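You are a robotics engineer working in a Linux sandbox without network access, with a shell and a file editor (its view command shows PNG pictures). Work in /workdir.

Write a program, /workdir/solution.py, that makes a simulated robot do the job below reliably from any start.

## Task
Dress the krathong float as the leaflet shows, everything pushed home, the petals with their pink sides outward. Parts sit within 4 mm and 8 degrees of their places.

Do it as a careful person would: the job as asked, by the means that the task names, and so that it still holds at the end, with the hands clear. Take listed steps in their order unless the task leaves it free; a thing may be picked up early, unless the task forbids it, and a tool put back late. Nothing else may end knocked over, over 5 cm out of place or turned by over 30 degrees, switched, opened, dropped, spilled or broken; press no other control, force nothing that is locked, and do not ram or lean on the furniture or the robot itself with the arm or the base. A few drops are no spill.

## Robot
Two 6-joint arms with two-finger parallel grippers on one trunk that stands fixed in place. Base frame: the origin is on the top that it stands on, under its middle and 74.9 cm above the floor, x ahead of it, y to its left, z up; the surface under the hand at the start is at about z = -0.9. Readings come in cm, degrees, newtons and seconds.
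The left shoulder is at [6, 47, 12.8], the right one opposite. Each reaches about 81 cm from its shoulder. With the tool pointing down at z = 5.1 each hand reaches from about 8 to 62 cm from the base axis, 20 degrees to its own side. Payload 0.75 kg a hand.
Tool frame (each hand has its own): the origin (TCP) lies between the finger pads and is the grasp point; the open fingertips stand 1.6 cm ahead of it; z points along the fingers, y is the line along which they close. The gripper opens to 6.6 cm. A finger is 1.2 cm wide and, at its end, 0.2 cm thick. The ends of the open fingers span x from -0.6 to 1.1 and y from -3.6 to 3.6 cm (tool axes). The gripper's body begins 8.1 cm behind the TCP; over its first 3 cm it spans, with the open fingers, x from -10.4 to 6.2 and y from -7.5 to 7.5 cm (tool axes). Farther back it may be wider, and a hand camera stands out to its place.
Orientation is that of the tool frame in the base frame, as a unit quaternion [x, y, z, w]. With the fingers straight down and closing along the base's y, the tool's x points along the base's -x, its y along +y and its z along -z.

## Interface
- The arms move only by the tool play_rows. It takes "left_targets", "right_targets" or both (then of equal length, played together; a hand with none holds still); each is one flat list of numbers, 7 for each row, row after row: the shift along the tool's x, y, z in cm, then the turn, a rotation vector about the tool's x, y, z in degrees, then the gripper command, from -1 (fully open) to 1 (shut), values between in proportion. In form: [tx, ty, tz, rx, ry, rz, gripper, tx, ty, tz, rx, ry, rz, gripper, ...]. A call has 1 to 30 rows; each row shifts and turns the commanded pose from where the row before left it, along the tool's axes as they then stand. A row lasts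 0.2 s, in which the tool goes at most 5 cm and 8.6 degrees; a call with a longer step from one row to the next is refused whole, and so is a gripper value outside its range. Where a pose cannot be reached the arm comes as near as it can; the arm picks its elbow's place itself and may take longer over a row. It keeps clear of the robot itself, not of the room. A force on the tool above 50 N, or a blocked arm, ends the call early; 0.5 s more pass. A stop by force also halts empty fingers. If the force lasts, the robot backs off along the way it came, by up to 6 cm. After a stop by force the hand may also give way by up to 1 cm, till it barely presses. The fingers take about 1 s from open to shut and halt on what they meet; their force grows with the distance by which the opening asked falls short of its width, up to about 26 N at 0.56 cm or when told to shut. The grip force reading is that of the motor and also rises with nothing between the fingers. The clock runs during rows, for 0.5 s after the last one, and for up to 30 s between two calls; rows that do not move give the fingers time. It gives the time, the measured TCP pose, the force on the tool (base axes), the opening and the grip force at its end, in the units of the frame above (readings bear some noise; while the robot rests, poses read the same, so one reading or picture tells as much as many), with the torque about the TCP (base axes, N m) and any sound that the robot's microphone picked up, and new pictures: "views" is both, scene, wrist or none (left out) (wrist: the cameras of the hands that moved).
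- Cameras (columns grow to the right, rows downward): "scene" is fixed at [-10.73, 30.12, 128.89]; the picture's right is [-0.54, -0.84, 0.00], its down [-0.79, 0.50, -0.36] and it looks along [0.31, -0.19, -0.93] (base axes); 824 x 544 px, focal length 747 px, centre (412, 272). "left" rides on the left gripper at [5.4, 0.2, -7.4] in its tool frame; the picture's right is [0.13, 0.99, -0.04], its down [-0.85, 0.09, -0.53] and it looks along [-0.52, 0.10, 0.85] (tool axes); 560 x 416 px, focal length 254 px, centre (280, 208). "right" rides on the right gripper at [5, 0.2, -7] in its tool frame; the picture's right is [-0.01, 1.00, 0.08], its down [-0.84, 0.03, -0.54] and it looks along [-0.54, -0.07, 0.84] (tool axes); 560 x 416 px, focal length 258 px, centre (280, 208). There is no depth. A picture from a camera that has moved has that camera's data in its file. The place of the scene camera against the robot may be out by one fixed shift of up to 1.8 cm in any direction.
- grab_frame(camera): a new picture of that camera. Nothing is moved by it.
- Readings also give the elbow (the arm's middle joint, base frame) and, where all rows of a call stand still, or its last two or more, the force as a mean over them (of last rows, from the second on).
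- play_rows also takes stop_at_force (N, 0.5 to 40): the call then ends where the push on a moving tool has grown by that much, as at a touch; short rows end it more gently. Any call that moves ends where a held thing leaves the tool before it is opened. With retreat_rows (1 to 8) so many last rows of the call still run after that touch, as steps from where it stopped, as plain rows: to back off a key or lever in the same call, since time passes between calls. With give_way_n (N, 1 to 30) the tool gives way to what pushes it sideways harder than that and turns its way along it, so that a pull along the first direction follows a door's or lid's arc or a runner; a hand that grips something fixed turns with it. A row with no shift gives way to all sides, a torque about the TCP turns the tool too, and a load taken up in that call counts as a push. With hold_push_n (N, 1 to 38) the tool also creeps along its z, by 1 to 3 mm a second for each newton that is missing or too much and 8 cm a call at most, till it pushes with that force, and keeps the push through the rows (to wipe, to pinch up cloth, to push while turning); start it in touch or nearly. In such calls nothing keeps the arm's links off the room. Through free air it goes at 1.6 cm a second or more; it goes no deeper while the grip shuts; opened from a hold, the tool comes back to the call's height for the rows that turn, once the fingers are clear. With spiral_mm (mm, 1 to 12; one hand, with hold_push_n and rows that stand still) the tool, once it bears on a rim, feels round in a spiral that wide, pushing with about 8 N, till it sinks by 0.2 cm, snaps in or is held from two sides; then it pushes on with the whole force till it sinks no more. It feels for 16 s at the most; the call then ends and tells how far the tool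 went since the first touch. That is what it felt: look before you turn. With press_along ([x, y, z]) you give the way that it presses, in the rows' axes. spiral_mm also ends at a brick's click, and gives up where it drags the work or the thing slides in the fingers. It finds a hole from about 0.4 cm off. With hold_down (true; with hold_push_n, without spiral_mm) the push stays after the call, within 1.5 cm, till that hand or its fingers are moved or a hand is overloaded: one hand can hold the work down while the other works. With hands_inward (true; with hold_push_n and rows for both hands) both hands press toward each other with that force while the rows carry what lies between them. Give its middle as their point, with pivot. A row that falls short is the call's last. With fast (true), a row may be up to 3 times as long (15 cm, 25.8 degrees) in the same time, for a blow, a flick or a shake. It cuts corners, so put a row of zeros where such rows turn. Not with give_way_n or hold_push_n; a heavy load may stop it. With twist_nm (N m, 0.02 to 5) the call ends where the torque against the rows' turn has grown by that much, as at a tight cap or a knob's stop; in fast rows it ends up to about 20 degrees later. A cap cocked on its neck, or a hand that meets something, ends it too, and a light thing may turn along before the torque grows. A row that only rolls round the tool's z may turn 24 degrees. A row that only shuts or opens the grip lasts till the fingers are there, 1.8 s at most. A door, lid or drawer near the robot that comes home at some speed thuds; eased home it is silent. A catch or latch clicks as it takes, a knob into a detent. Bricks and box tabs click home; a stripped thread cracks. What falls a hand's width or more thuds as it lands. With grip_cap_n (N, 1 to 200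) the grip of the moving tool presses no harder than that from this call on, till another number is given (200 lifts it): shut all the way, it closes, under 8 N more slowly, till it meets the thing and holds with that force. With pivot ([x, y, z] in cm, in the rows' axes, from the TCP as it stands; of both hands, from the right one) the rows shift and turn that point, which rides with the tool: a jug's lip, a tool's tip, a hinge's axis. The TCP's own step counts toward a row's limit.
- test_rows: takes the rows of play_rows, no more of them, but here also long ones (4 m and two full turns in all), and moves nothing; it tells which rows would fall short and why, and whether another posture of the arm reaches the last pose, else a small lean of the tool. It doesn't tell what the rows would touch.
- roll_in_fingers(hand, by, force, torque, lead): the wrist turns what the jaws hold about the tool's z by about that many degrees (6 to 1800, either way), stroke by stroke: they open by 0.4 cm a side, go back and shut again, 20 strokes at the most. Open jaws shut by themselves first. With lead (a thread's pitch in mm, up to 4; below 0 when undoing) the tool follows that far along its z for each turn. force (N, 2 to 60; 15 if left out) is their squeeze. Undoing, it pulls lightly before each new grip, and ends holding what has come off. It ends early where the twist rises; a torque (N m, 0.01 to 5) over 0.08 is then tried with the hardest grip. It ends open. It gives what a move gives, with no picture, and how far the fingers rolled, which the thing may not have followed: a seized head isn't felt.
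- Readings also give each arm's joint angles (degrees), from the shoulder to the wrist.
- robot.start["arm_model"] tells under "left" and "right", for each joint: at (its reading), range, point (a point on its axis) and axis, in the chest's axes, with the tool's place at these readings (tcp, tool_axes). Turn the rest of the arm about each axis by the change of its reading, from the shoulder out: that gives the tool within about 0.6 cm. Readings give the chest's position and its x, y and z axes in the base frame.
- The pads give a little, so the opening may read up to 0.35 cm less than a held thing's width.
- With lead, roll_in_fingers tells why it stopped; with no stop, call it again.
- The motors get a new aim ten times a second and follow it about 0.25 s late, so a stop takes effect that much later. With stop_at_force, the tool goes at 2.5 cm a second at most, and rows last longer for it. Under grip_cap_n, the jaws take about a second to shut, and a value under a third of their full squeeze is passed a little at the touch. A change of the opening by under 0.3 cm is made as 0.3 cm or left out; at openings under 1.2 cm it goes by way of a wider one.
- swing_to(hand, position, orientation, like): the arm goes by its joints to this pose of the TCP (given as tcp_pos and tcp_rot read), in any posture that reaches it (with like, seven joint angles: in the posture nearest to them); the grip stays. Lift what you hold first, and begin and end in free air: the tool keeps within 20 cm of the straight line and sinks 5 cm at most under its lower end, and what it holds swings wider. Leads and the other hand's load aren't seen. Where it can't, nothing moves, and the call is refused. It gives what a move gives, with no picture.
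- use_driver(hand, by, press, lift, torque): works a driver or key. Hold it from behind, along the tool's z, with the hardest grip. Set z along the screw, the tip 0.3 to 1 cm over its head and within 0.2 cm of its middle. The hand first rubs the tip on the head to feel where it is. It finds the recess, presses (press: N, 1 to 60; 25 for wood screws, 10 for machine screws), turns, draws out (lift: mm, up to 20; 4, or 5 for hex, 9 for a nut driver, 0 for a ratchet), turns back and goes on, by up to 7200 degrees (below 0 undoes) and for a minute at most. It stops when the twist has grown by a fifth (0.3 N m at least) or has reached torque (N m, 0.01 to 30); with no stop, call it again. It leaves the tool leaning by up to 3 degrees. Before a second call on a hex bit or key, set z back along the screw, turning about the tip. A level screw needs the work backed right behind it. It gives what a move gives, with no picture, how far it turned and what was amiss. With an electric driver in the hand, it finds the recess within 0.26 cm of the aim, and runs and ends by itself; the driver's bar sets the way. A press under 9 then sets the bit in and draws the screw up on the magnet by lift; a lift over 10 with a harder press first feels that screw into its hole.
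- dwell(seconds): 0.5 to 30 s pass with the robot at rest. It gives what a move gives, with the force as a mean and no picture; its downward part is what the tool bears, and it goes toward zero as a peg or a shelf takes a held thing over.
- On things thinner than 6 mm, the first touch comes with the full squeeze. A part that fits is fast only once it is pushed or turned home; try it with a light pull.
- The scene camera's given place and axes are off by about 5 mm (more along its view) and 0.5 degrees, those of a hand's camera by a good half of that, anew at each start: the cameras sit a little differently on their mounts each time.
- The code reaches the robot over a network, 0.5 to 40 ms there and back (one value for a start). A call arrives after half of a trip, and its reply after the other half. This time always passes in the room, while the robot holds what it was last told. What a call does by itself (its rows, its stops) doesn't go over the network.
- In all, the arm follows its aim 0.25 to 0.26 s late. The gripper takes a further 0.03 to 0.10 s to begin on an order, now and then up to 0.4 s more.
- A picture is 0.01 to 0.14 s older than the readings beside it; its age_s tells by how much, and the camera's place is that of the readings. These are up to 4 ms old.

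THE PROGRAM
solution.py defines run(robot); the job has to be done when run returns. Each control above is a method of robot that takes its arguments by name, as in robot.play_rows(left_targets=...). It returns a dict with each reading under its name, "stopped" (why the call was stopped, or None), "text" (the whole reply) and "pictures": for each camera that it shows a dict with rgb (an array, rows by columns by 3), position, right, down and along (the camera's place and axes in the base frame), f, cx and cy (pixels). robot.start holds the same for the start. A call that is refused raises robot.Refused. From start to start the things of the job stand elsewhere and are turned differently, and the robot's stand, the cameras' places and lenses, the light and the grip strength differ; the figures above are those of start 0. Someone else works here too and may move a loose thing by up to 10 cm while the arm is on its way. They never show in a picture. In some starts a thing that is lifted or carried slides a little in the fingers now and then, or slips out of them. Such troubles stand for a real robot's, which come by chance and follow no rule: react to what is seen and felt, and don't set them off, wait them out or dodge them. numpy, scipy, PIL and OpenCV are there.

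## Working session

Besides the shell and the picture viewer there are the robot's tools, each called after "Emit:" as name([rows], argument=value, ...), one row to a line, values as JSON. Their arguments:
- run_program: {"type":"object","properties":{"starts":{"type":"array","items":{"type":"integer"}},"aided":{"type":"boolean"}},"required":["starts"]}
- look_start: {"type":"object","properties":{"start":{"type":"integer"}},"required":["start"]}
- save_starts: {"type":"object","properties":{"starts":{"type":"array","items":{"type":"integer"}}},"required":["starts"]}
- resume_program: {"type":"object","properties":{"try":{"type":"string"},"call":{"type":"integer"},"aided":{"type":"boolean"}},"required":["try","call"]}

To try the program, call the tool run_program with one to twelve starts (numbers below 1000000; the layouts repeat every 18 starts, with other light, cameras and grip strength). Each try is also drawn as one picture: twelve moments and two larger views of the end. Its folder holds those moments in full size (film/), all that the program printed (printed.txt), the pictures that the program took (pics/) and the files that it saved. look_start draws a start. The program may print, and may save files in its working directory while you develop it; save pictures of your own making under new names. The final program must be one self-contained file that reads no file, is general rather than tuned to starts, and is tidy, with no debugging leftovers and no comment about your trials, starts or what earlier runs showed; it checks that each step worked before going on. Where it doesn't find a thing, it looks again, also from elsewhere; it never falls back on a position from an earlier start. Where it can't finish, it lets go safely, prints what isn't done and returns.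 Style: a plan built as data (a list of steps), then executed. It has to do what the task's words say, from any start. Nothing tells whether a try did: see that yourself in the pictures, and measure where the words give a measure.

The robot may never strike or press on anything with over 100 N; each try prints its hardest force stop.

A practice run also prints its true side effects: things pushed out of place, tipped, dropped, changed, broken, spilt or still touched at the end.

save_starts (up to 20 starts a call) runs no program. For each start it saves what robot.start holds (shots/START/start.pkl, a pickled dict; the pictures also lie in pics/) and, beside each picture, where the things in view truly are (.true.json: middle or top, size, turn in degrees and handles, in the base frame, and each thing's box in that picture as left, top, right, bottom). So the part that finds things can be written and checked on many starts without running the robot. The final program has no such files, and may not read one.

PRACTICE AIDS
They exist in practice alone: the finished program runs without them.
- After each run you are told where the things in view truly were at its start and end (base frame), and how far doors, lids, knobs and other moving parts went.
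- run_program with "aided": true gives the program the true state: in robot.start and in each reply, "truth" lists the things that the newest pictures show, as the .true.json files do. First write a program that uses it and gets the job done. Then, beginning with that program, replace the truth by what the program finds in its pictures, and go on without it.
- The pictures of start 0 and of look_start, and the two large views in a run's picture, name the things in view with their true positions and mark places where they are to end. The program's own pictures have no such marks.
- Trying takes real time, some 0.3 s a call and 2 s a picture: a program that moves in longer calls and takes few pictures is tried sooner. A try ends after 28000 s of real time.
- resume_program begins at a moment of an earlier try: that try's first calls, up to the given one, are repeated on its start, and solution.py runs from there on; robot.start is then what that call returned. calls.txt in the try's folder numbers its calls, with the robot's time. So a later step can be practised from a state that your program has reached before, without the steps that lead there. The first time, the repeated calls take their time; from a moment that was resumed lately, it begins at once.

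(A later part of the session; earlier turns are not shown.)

View /workdir/v/m0.jpg

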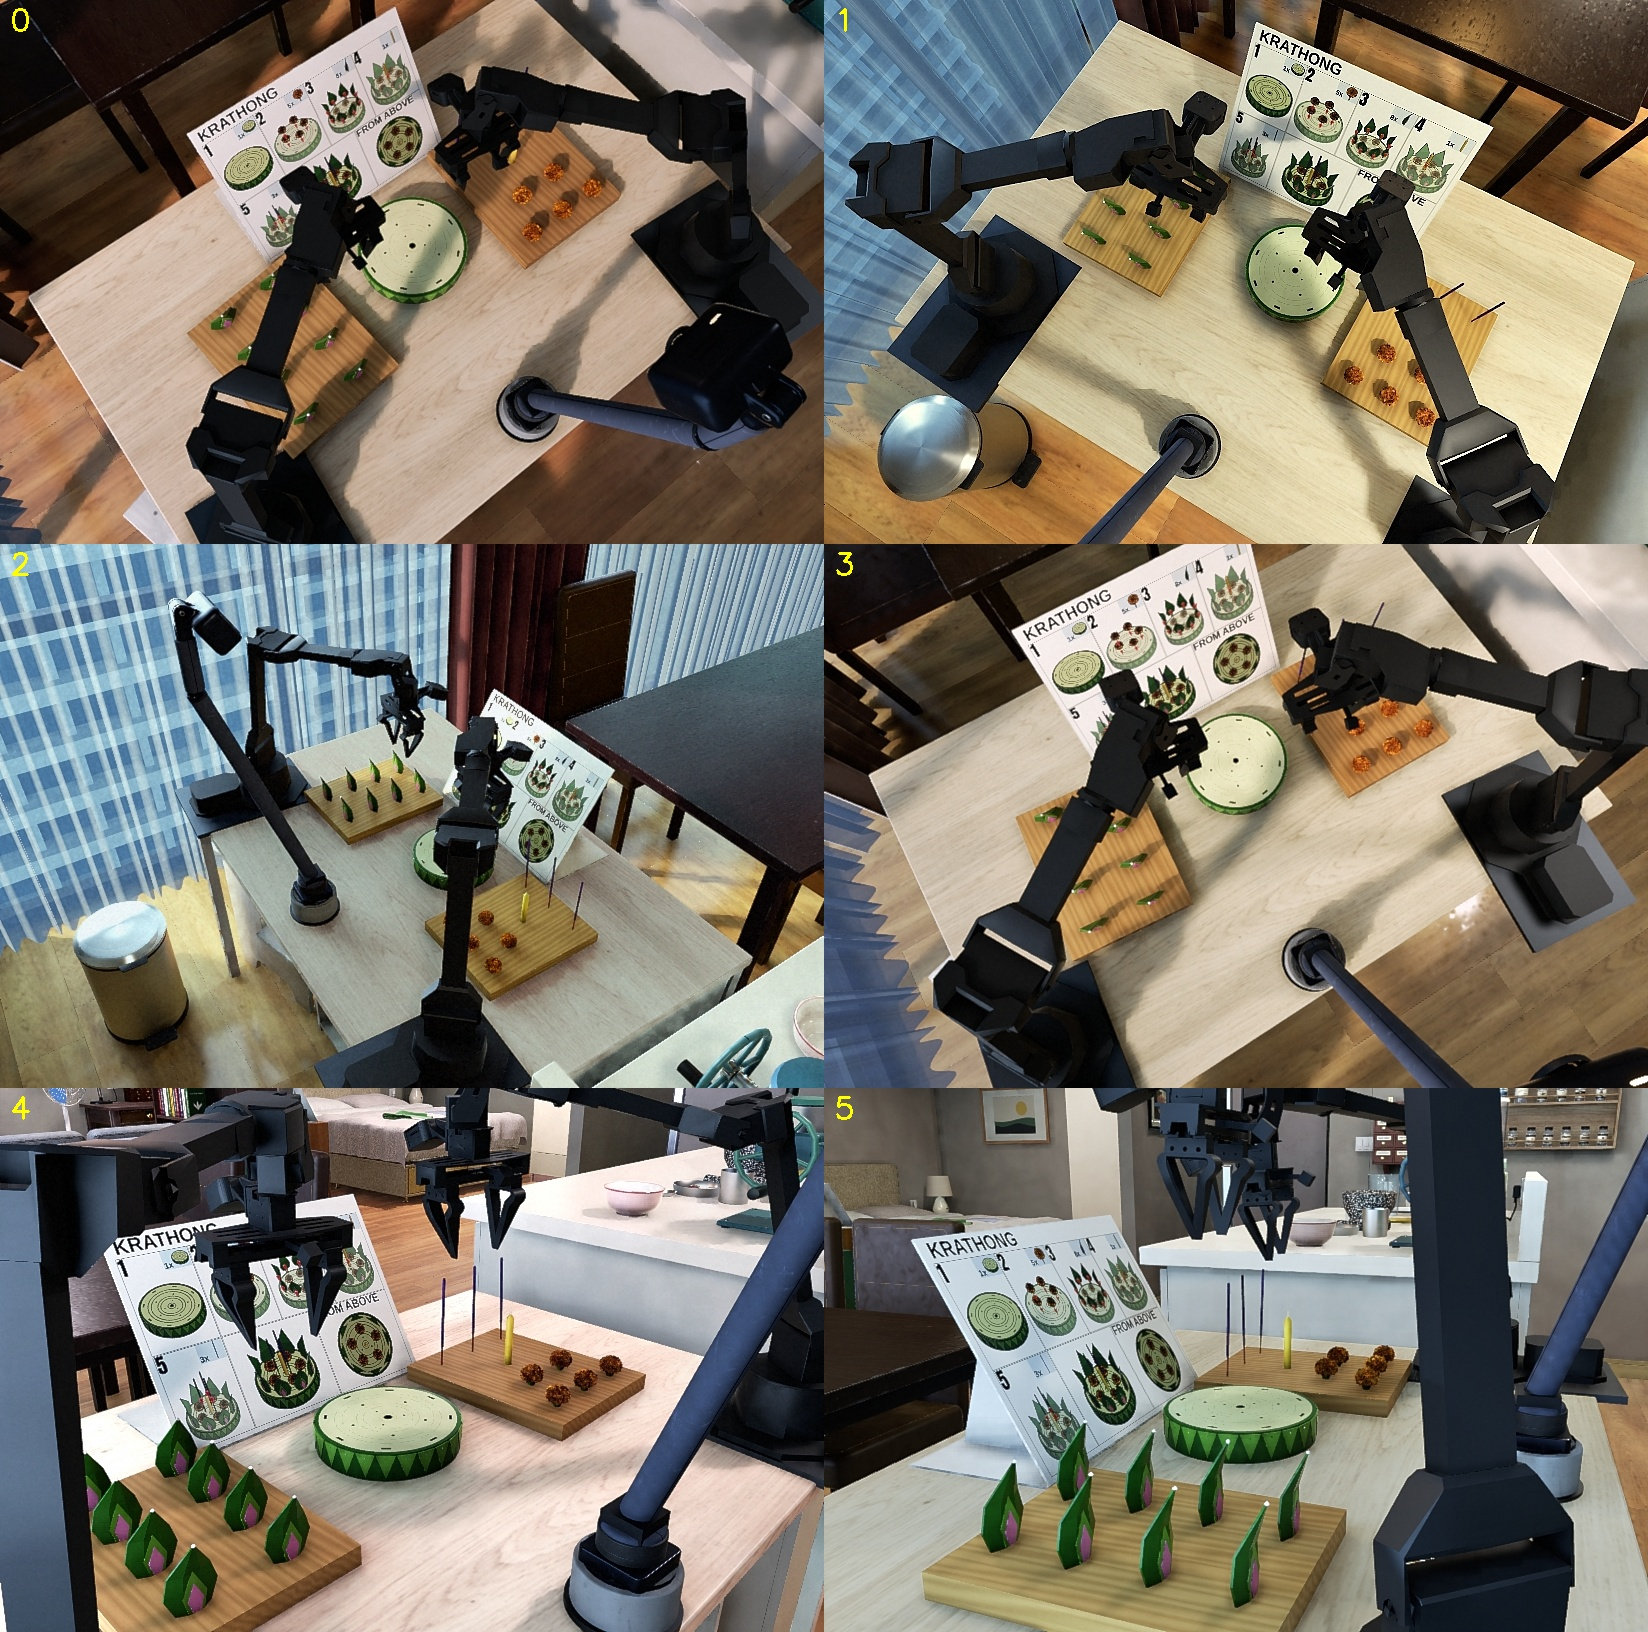

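View /workdir/v/m2.jpg

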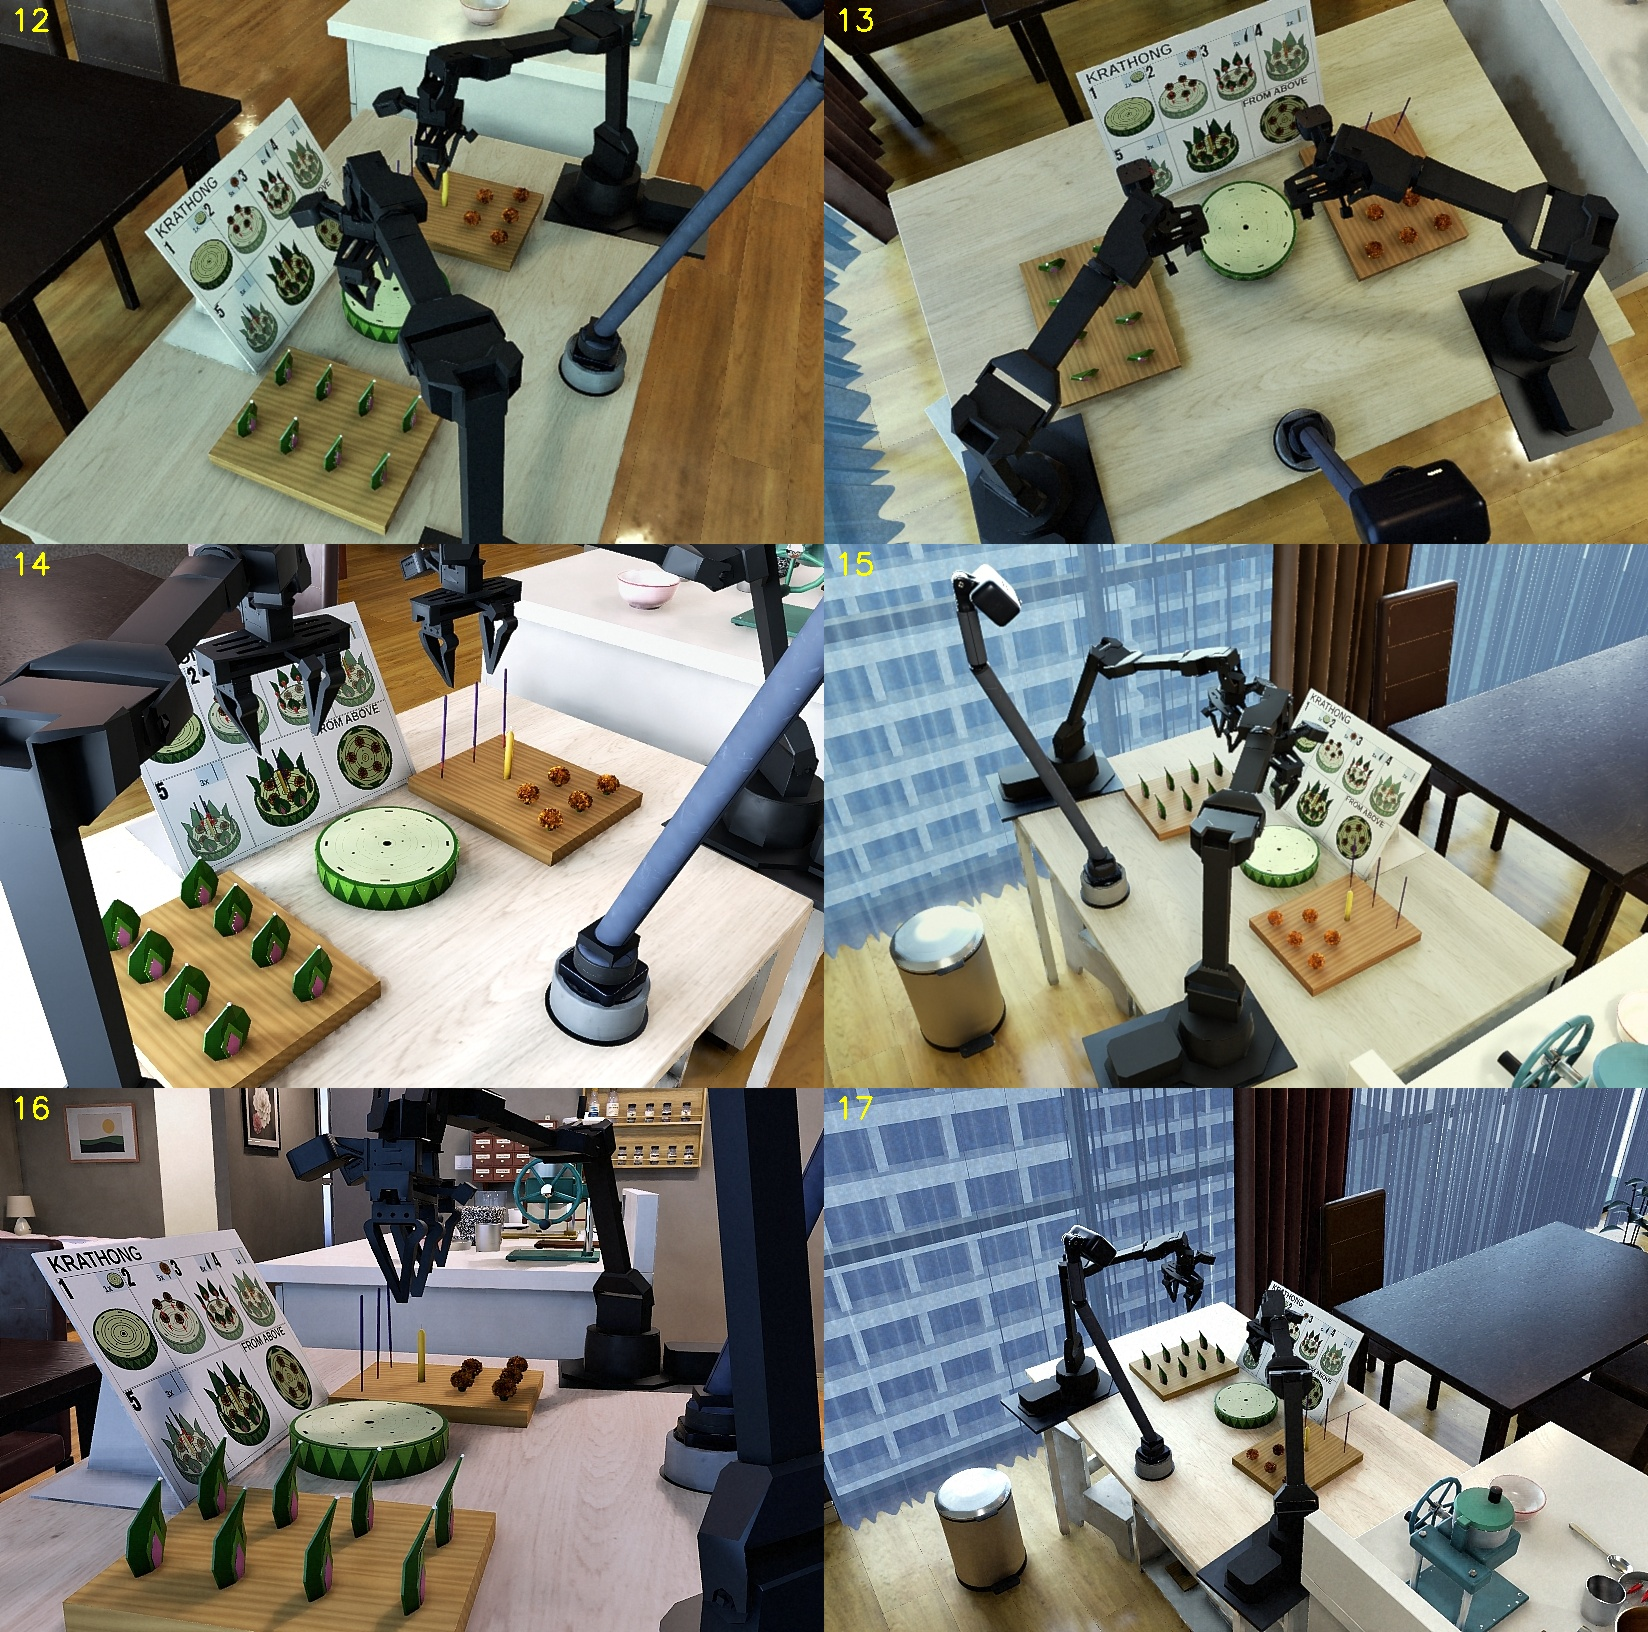

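```bash
cd /workdir; cat > z.py <<'E'
import pickle,cv2,numpy as np
def g(i,c): return pickle.load(open(f'shots/{i}/start.pkl','rb'))['pictures'][c]['rgb'][:,:,::-1].copy()
a=cv2.resize(g(0,'right'),None,fx=2.5,fy=2.5,interpolation=cv2.INTER_CUBIC)
cv2.imwrite('v/a.png',a)
E
python3 z.py
```

```text
(no output)
```

View /workdir/v/a.png

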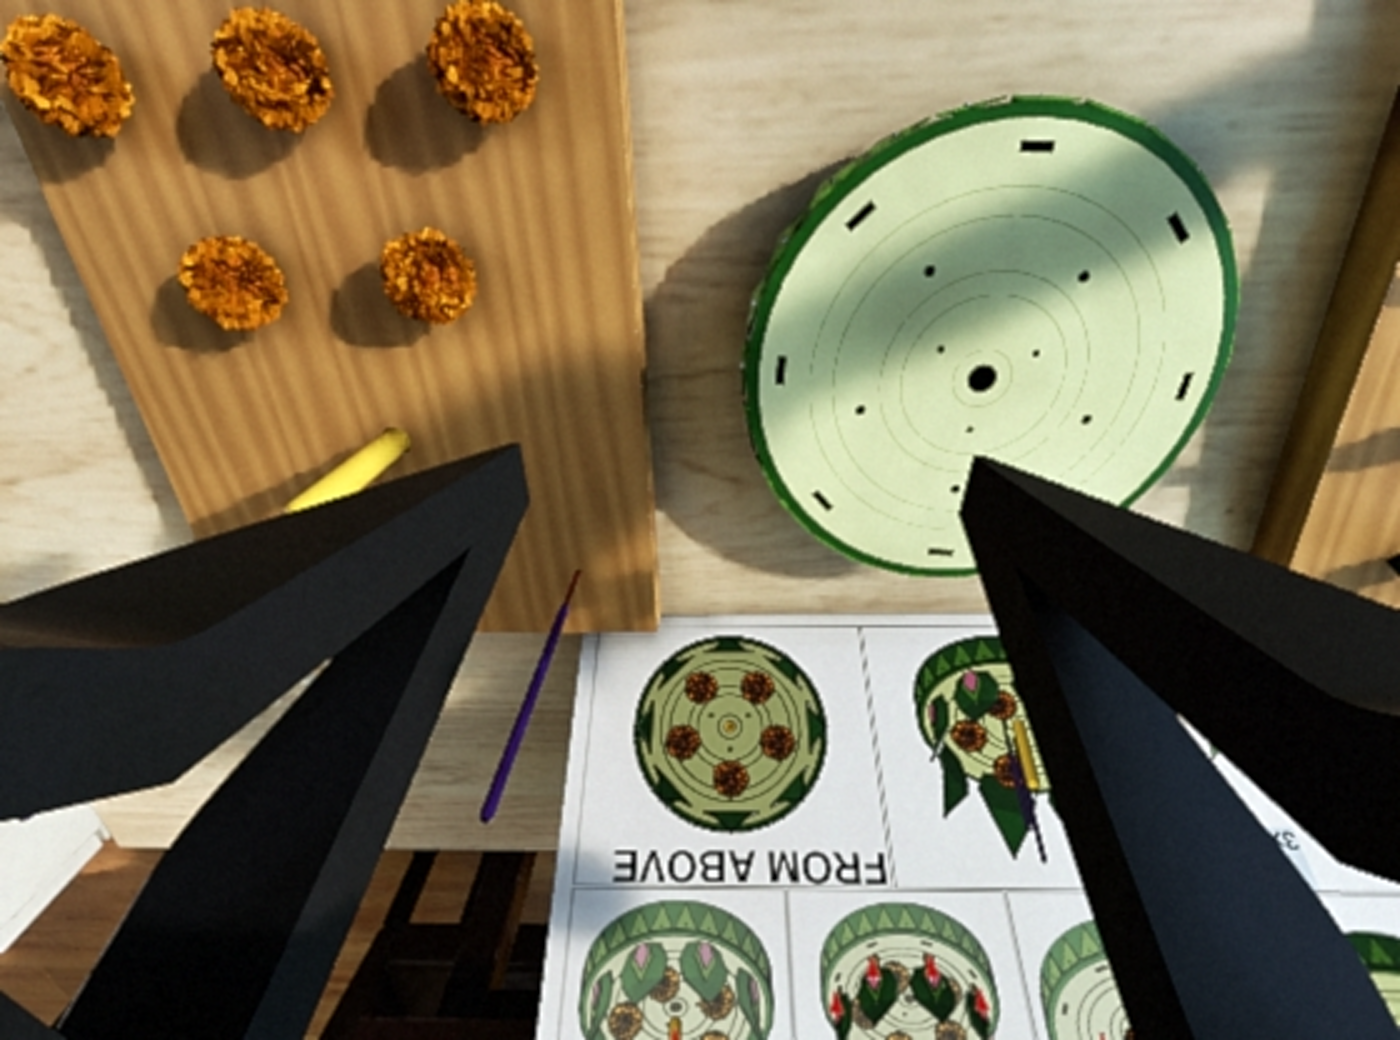

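```bash
cd /workdir; mkdir -p dev; cat > dev/probe_lib.py <<'E'
import numpy as np, pickle, time
from scipy.spatial.transform import Rotation as Rot
LOG=[]
def pose(r,h):
    return np.array(r[h+'_tcp_pos'],float), Rot.from_quat(r[h+'_tcp_rot']).as_matrix()
DOWN=np.diag([-1.,1,-1])
def Rz(a): return Rot.from_euler('z',a,degrees=True).as_matrix()
def Ry(a): return Rot.from_euler('y',a,degrees=True).as_matrix()
def Rx(a): return Rot.from_euler('x',a,degrees=True).as_matrix()
def tool(yaw,lean=0):
    # fingers point down and, by lean, toward heading yaw; viewing camera on the rear/lower side
    return Rz(yaw)@Ry(-lean)@DOWN
class Bot:
    def __init__(s,robot):
        s.r=robot; s.last=robot.start
        s.cmd={h:pose(robot.start,h) for h in ('left','right')}
        s.g={'left':-1,'right':-1}
        s.log('start',robot.start)
    def log(s,tag,r):
        d={k:v for k,v in r.items()}
        d['tag']=tag; d['cmd']={h:(p.copy(),R.copy()) for h,(p,R) in s.cmd.items()}
        LOG.append(d); s.last=r
    def move(s,h,p,R=None,g=None,views='none',tag='',step=3.,still=0,**kw):
        p=np.array(p,float); p0,R0=s.cmd[h]
        if R is None: R=R0
        if g is not None: s.g[h]=g
        rv=Rot.from_matrix(R0.T@R).as_rotvec()
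        n=int(max(1,np.ceil(np.linalg.norm(p-p0)/step),np.ceil(np.degrees(np.linalg.norm(rv))/7.5)))
        rows=[];Rc=R0
        for i in range(n):
            rows.append([*(Rc.T@(p-p0)/n),*np.degrees(rv/n),s.g[h]]); Rc=Rc@Rot.from_rotvec(rv/n).as_matrix()
        rows+=[[0]*6+[s.g[h]]]*still
        for i in range(0,len(rows),30):
            r=s.r.play_rows(**{h+'_targets':[float(x) for row in rows[i:i+30] for x in row]},views=views if i+30>=len(rows) else 'none',**kw)
        s.cmd[h]=(p,R); s.log(tag,r)
        pm,Rm=pose(r,h)
        print(tag,h,'t',r['time'],'cmd',p.round(2),'err',(pm-p).round(2),np.degrees(Rot.from_matrix(Rm@R.T).as_rotvec()).round(1),'F',r[h+'_contact_force'],'w',r[h+'_grip_width'],r['stopped'])
        return r
    def grab(s,c,tag=''):
        r=s.r.grab_frame(camera=c); l=s.last; s.log(tag,r); s.last=l; return r
    def save(s): pickle.dump(LOG,open('log.pkl','wb'))
E
cat > dev/e1.py <<'E'
def run(robot):
    b=Bot(robot)
    t=time.time()
    for i in range(3): r=b.move('right',b.cmd['right'][0],tag='zero')
    print(r['text'])
    b.move('left',[25,25,25],tag='away')
    r=b.move('right',[37,0,14],tool(0),views='wrist',tag='top'); print(r['text']); print(r.keys())
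    for i in range(2): b.move('right',b.cmd['right'][0],tag='zero')
    r=b.grab('right','again'); print(r.keys(),r['text'])
    b.move('right',[36,0,10],tool(55),views='wrist',tag='top')
    b.move('right',[36,0,10],tool(235,-35),views='wrist',tag='flip')
    b.move('right',[36,0,14],tool(235,-35),views='wrist',tag='flip')
    b.move('right',[36,0,14],tool(120,0),views='wrist',tag='back')
    b.move('right',[36,0,14],tool(55,20),views='wrist',tag='lean')
    b.move('right',[44,-6,14],tool(0,25),views='wrist',tag='leaflet')
    b.move('right',[44,-6,24],tool(0,25),views='wrist',tag='leaflet')
    b.move('right',[25,-20,25],tool(0,0),views='wrist',tag='away')
    b.move('left',[44,8,16],tool(0,25),views='wrist',tag='leaflet')
    b.move('left',[25,10,20],tool(0,0),tag='')
    b.move('left',[15,22,16],tool(10,20),views='wrist',tag='petal')
    b.move('left',[21,15,14],tool(100,10),views='wrist',tag='petal')
    print(robot.test_rows(left_targets=[-60,0,0,0,0,0,-1])['text'])
    print(time.time()-t)
    b.save()
E
cat dev/probe_lib.py dev/e1.py > solution.py
```

```text
(no output)
```

Emit:
run_program(starts=[0], aided=true)

```text
start 0: the program ran to its end; ended at 37 s after 21 calls; force stops 0; side effects: none; picture: runs/004_start0/film.png
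truly, at the start (base frame, cm): banana trunk float middle [35.9, 0.9, 1.1], turned -88.0 degrees; marigold middle [26.1, -19.3, 2.4], turned -30.0 degrees; marigold middle [26.8, -26.7, 2.4], turned -40.0 degrees; marigold middle [27.4, -34.2, 2.4], turned 15.0 degrees; marigold middle [33.4, -22.2, 2.4], turned -160.0 degrees; marigold middle [34.1, -30.1, 2.4], turned -44.0 degrees; folded leaf petal middle [18.6, 32.6, 4.8], turned -80.0 degrees; folded leaf petal middle [20.6, 21.8, 4.8], turned -80.0 degrees; folded leaf petal middle [26.1, 33.9, 4.8], turned -80.0 degrees; folded leaf petal middle [28.0, 23.1, 4.8], turned -80.0 degrees; folded leaf petal middle [33.5, 35.3, 4.8], turned -80.0 degrees; folded leaf petal middle [35.5, 24.5, 4.8], turned -80.0 degrees; folded leaf petal middle [41.0, 36.6, 4.8], turned -80.0 degrees; folded leaf petal middle [42.9, 25.8, 4.8], turned -80.0 degrees; yellow candle middle [41.2, -25.5, 4.9], turned -156.0 degrees; incense stick middle [48.0, -17.0, 8.1], turned -85.0 degrees
truly, at the end (base frame, cm): banana trunk float middle [35.9, 0.9, 1.1], turned -88.0 degrees; marigold middle [26.1, -19.3, 2.4], turned -30.0 degrees; marigold middle [26.8, -26.7, 2.4], turned -40.0 degrees; marigold middle [27.4, -34.2, 2.4], turned 15.0 degrees; marigold middle [33.4, -22.2, 2.4], turned -160.0 degrees; marigold middle [34.1, -30.1, 2.4], turned -44.0 degrees; folded leaf petal middle [18.6, 32.6, 4.8], turned -80.0 degrees; folded leaf petal middle [20.6, 21.8, 4.8], turned -80.0 degrees; folded leaf petal middle [26.1, 33.9, 4.8], turned -80.0 degrees; folded leaf petal middle [28.0, 23.1, 4.8], turned -80.0 degrees; folded leaf petal middle [33.5, 35.3, 4.8], turned -80.0 degrees; folded leaf petal middle [35.5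, 24.5, 4.8], turned -80.0 degrees; folded leaf petal middle [41.0, 36.6, 4.8], turned -80.0 degrees; folded leaf petal middle [42.9, 25.8, 4.8], turned -80.0 degrees; yellow candle middle [41.2, -25.5, 4.9], turned -156.0 degrees; incense stick middle [48.0, -17.0, 8.1], turned -85.0 degrees
_tcp_rot: [0.002, 1.0, 0.001, 0.002]
right_contact_force: [-7.7, -13.2, -2.9]
right_wrist_torque: [0.07, -0.08, 0.01]
right_grip_width: 6.59
right_grasp_force: 0.2
right_joint angles: [56.4, 52.9, 0.0, 20.7, -0.1, 106.2, 56.5]
right_elbow: [21.2, -24.11, 26.08]
right joints allow a turn about the tool's z of: [110.0, -230.0]
chest position: [-0.02, -0.01, 12.8]
chest axes: [[1.0, 0.0, 0.0], [0.0, 1.0, 0.0], [0.0, 0.0, 1.0]]
dict_keys(['stopped', 'text', 'time', 'left_tcp_pos', 'left_tcp_rot', 'left_contact_force', 'left_wrist_torque', 'left_grip_width', 'left_grasp_force', 'left_joint angles', 'left_elbow', 'right_tcp_pos', 'right_tcp_rot', 'right_contact_force', 'right_wrist_torque', 'right_grip_width', 'right_grasp_force', 'right_joint angles', 'right_elbow', "right joints allow a turn about the tool's z of", 'chest position', 'chest axes', 'truth', 'pictures'])
zero right t 5.7 cmd [37.  0. 14.] err [0.25 0.12 0.9 ] [ 0.6 -0.6 -0.2] F [0.6, 0.1, 3.1] w 6.59 None
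zero right t 6.4 cmd [37.  0. 14.] err [0.25 0.12 0.9 ] [ 0.6 -0.6 -0.2] F [2.5, 0.5, 2.2] w 6.59 None
dict_keys(['stopped', 'text', 'taken', 'truth', 'pictures']) taken
top right t 8.8 cmd [36.  0. 10.] err [ 0.17 -0.11 -1.7 ] [-1.6  0.8 -0.3] F [11.8, 17.7, 1.7] w 6.59 None
flip right t 14.1 cmd [36.  0. 10.] err [-0.02  0.1  -1.26] [-0.6  1.1 -1.4] F [5.7, 10.0, -1.2] w 6.59 None
flip right t 15.0 cmd [36.  0. 14.] err [-0.17 -0.09 -1.75] [-0.7  1.7 -2.2] F [-1.3, 0.1, -5.6] w 6.59 None
back right t 18.9 cmd [36.  0. 14.] err [-0.05  0.04  0.41] [ 0.1 -0.6  0.3] F [-6.5, -10.5, -3.0] w 6.59 None
lean right t 21.4 cmd [36.  0. 14.] err [ 0.21 -0.02 -1.49] [-1.2  0.9  0.2] F [8.3, 11.9, 0.6] w 6.59 None
leaflet right t 23.6 cmd [44. -6. 14.] err [-0.29  0.05  0.35] [ 0.6 -0.2  0.6] F [-7.3, -10.0, -3.2] w 6.59 None
leaflet right t 24.9 cmd [44. -6. 24.] err [-0.14 -0.1   0.23] [ 0.5 -0.7 -0. ] F [-8.5, -13.5, -6.8] w 6.59 None
away right t 27.0 cmd [ 25. -20.  25.] err [ 0.46  0.31 -0.44] [-0.1 -0.5 -0.3] F [5.5, 6.3, 2.5] w 6.59 None
leaflet left t 29.7 cmd [44.  8. 16.] err [-0.12  0.27  0.21] [0.  0.2 0. ] F [-6.6, 9.8, -2.8] w 6.59 None
 left t 31.7 cmd [25. 10. 20.] err [ 0.47 -0.27 -0.84] [ 0.6 -0.3 -0.2] F [5.9, -8.9, 2.6] w 6.59 None
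petal left t 33.4 cmd [15. 22. 16.] err [ 0.19 -0.19 -0.18] [ 0.1 -0.2  0.3] F [1.3, -7.7, 0.7] w 6.59 None
petal left t 36.5 cmd [21. 15. 14.] err [-0.1   0.22  0.17] [ 0.  -0.8 -0.6] F [-3.8, 8.8, -3.2] w 6.59 None
every row is in reach
44.51856231689453
```

```bash
cd /workdir; head -8 runs/004_start0/printed.txt; ls runs/004_start0 runs/004_start0/*/; cat runs/004_start0/calls.txt | cut -c1-150| head; cat > dev/show.py <<'E'
import pickle,cv2,numpy as np,sys
def load(run): 
    import glob
    return pickle.load(open(glob.glob(f'/workdir/runs/{run}*/**/log.pkl',recursive=True)[0],'rb'))
def mont(ims,cols,fn,scale=1):
    H=max(i.shape[0] for i in ims);W=max(i.shape[1] for i in ims)
    rows=(len(ims)+cols-1)//cols
    out=np.zeros((rows*H,cols*W,3),np.uint8)
    for k,i in enumerate(ims): out[k//cols*H:k//cols*H+i.shape[0],k%cols*W:k%cols*W+i.shape[1]]=i
    if scale!=1: out=cv2.resize(out,None,fx=scale,fy=scale,interpolation=cv2.INTER_AREA if scale<1 else cv2.INTER_CUBIC)
    cv2.imwrite(fn,out)
if __name__=='__main__':
    L=load(sys.argv[1]); ims=[]
    for k,e in enumerate(L):
        for c,p in e.get('pictures',{}).items():
            if c=='scene' or k==0: continue
            im=p['rgb'][::-1,::-1,::-1].copy(); cv2.putText(im,f"{k} {c} {e['tag']}",(5,20),0,.6,(0,0,255),2); ims.append(im)
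    mont(ims,3,'/workdir/v/a.jpg')
E
python3 dev/show.py 004
```

```text
zero right t 0.8 cmd [34.06 -9.98 23.04] err [0.01 0.02 0.  ] [0. 0. 0.] F [4.2, 5.8, 4.4] w 6.59 None
zero right t 1.5 cmd [34.06 -9.98 23.04] err [0.01 0.02 0.  ] [0. 0. 0.] F [3.8, 6.1, 4.0] w 6.59 None
zero right t 2.2 cmd [34.06 -9.98 23.04] err [0.01 0.02 0.  ] [0. 0. 0.] F [4.5, 6.1, 4.6] w 6.59 None
time: 2.2
left_tcp_pos: [31.81, 15.62, 23.1]
left_tcp_rot: [0.0, 1.0, 0.004, -0.004]
left_contact_force: [-1.5, 2.6, -3.3]
left_mean force: [-1.93, 2.46, -2.85]
runs/004_start0:
calls.txt
film
film.png
log.pkl
pics
printed.txt
solution.py

runs/004_start0/film/:
00_0s.png
01_6s.png
02_6s.png
03_14s.png
04_14s.png
05_21s.png
06_21s.png
07_27s.png
08_27s.png
09_33s.png
10_33s.png
11_37s.png

runs/004_start0/pics/:
000_left.json
000_left.png
000_right.json
000_right.png
000_scene.json
000_scene.png
005_right.json
005_right.png
009_right.json
009_right.png
010_right.json
010_right.png
011_right.json
011_right.png
013_right.json
013_right.png
014_right.json
014_right.png
015_right.json
015_right.png
017_right.json
017_right.png
018_right.json
018_right.png
019_right.json
019_right.png
021_left.json
021_left.png
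023_left.json
023_left.png
025_left.json
025_left.png
1 0.8 s play_rows
2 1.5 s play_rows
3 2.2 s play_rows
4 3.5 s play_rows
5 5.0 s play_rows
6 5.7 s play_rows
7 6.4 s play_rows
8 6.4 s grab_frame
9 8.8 s play_rows
10 14.1 s play_rows
```

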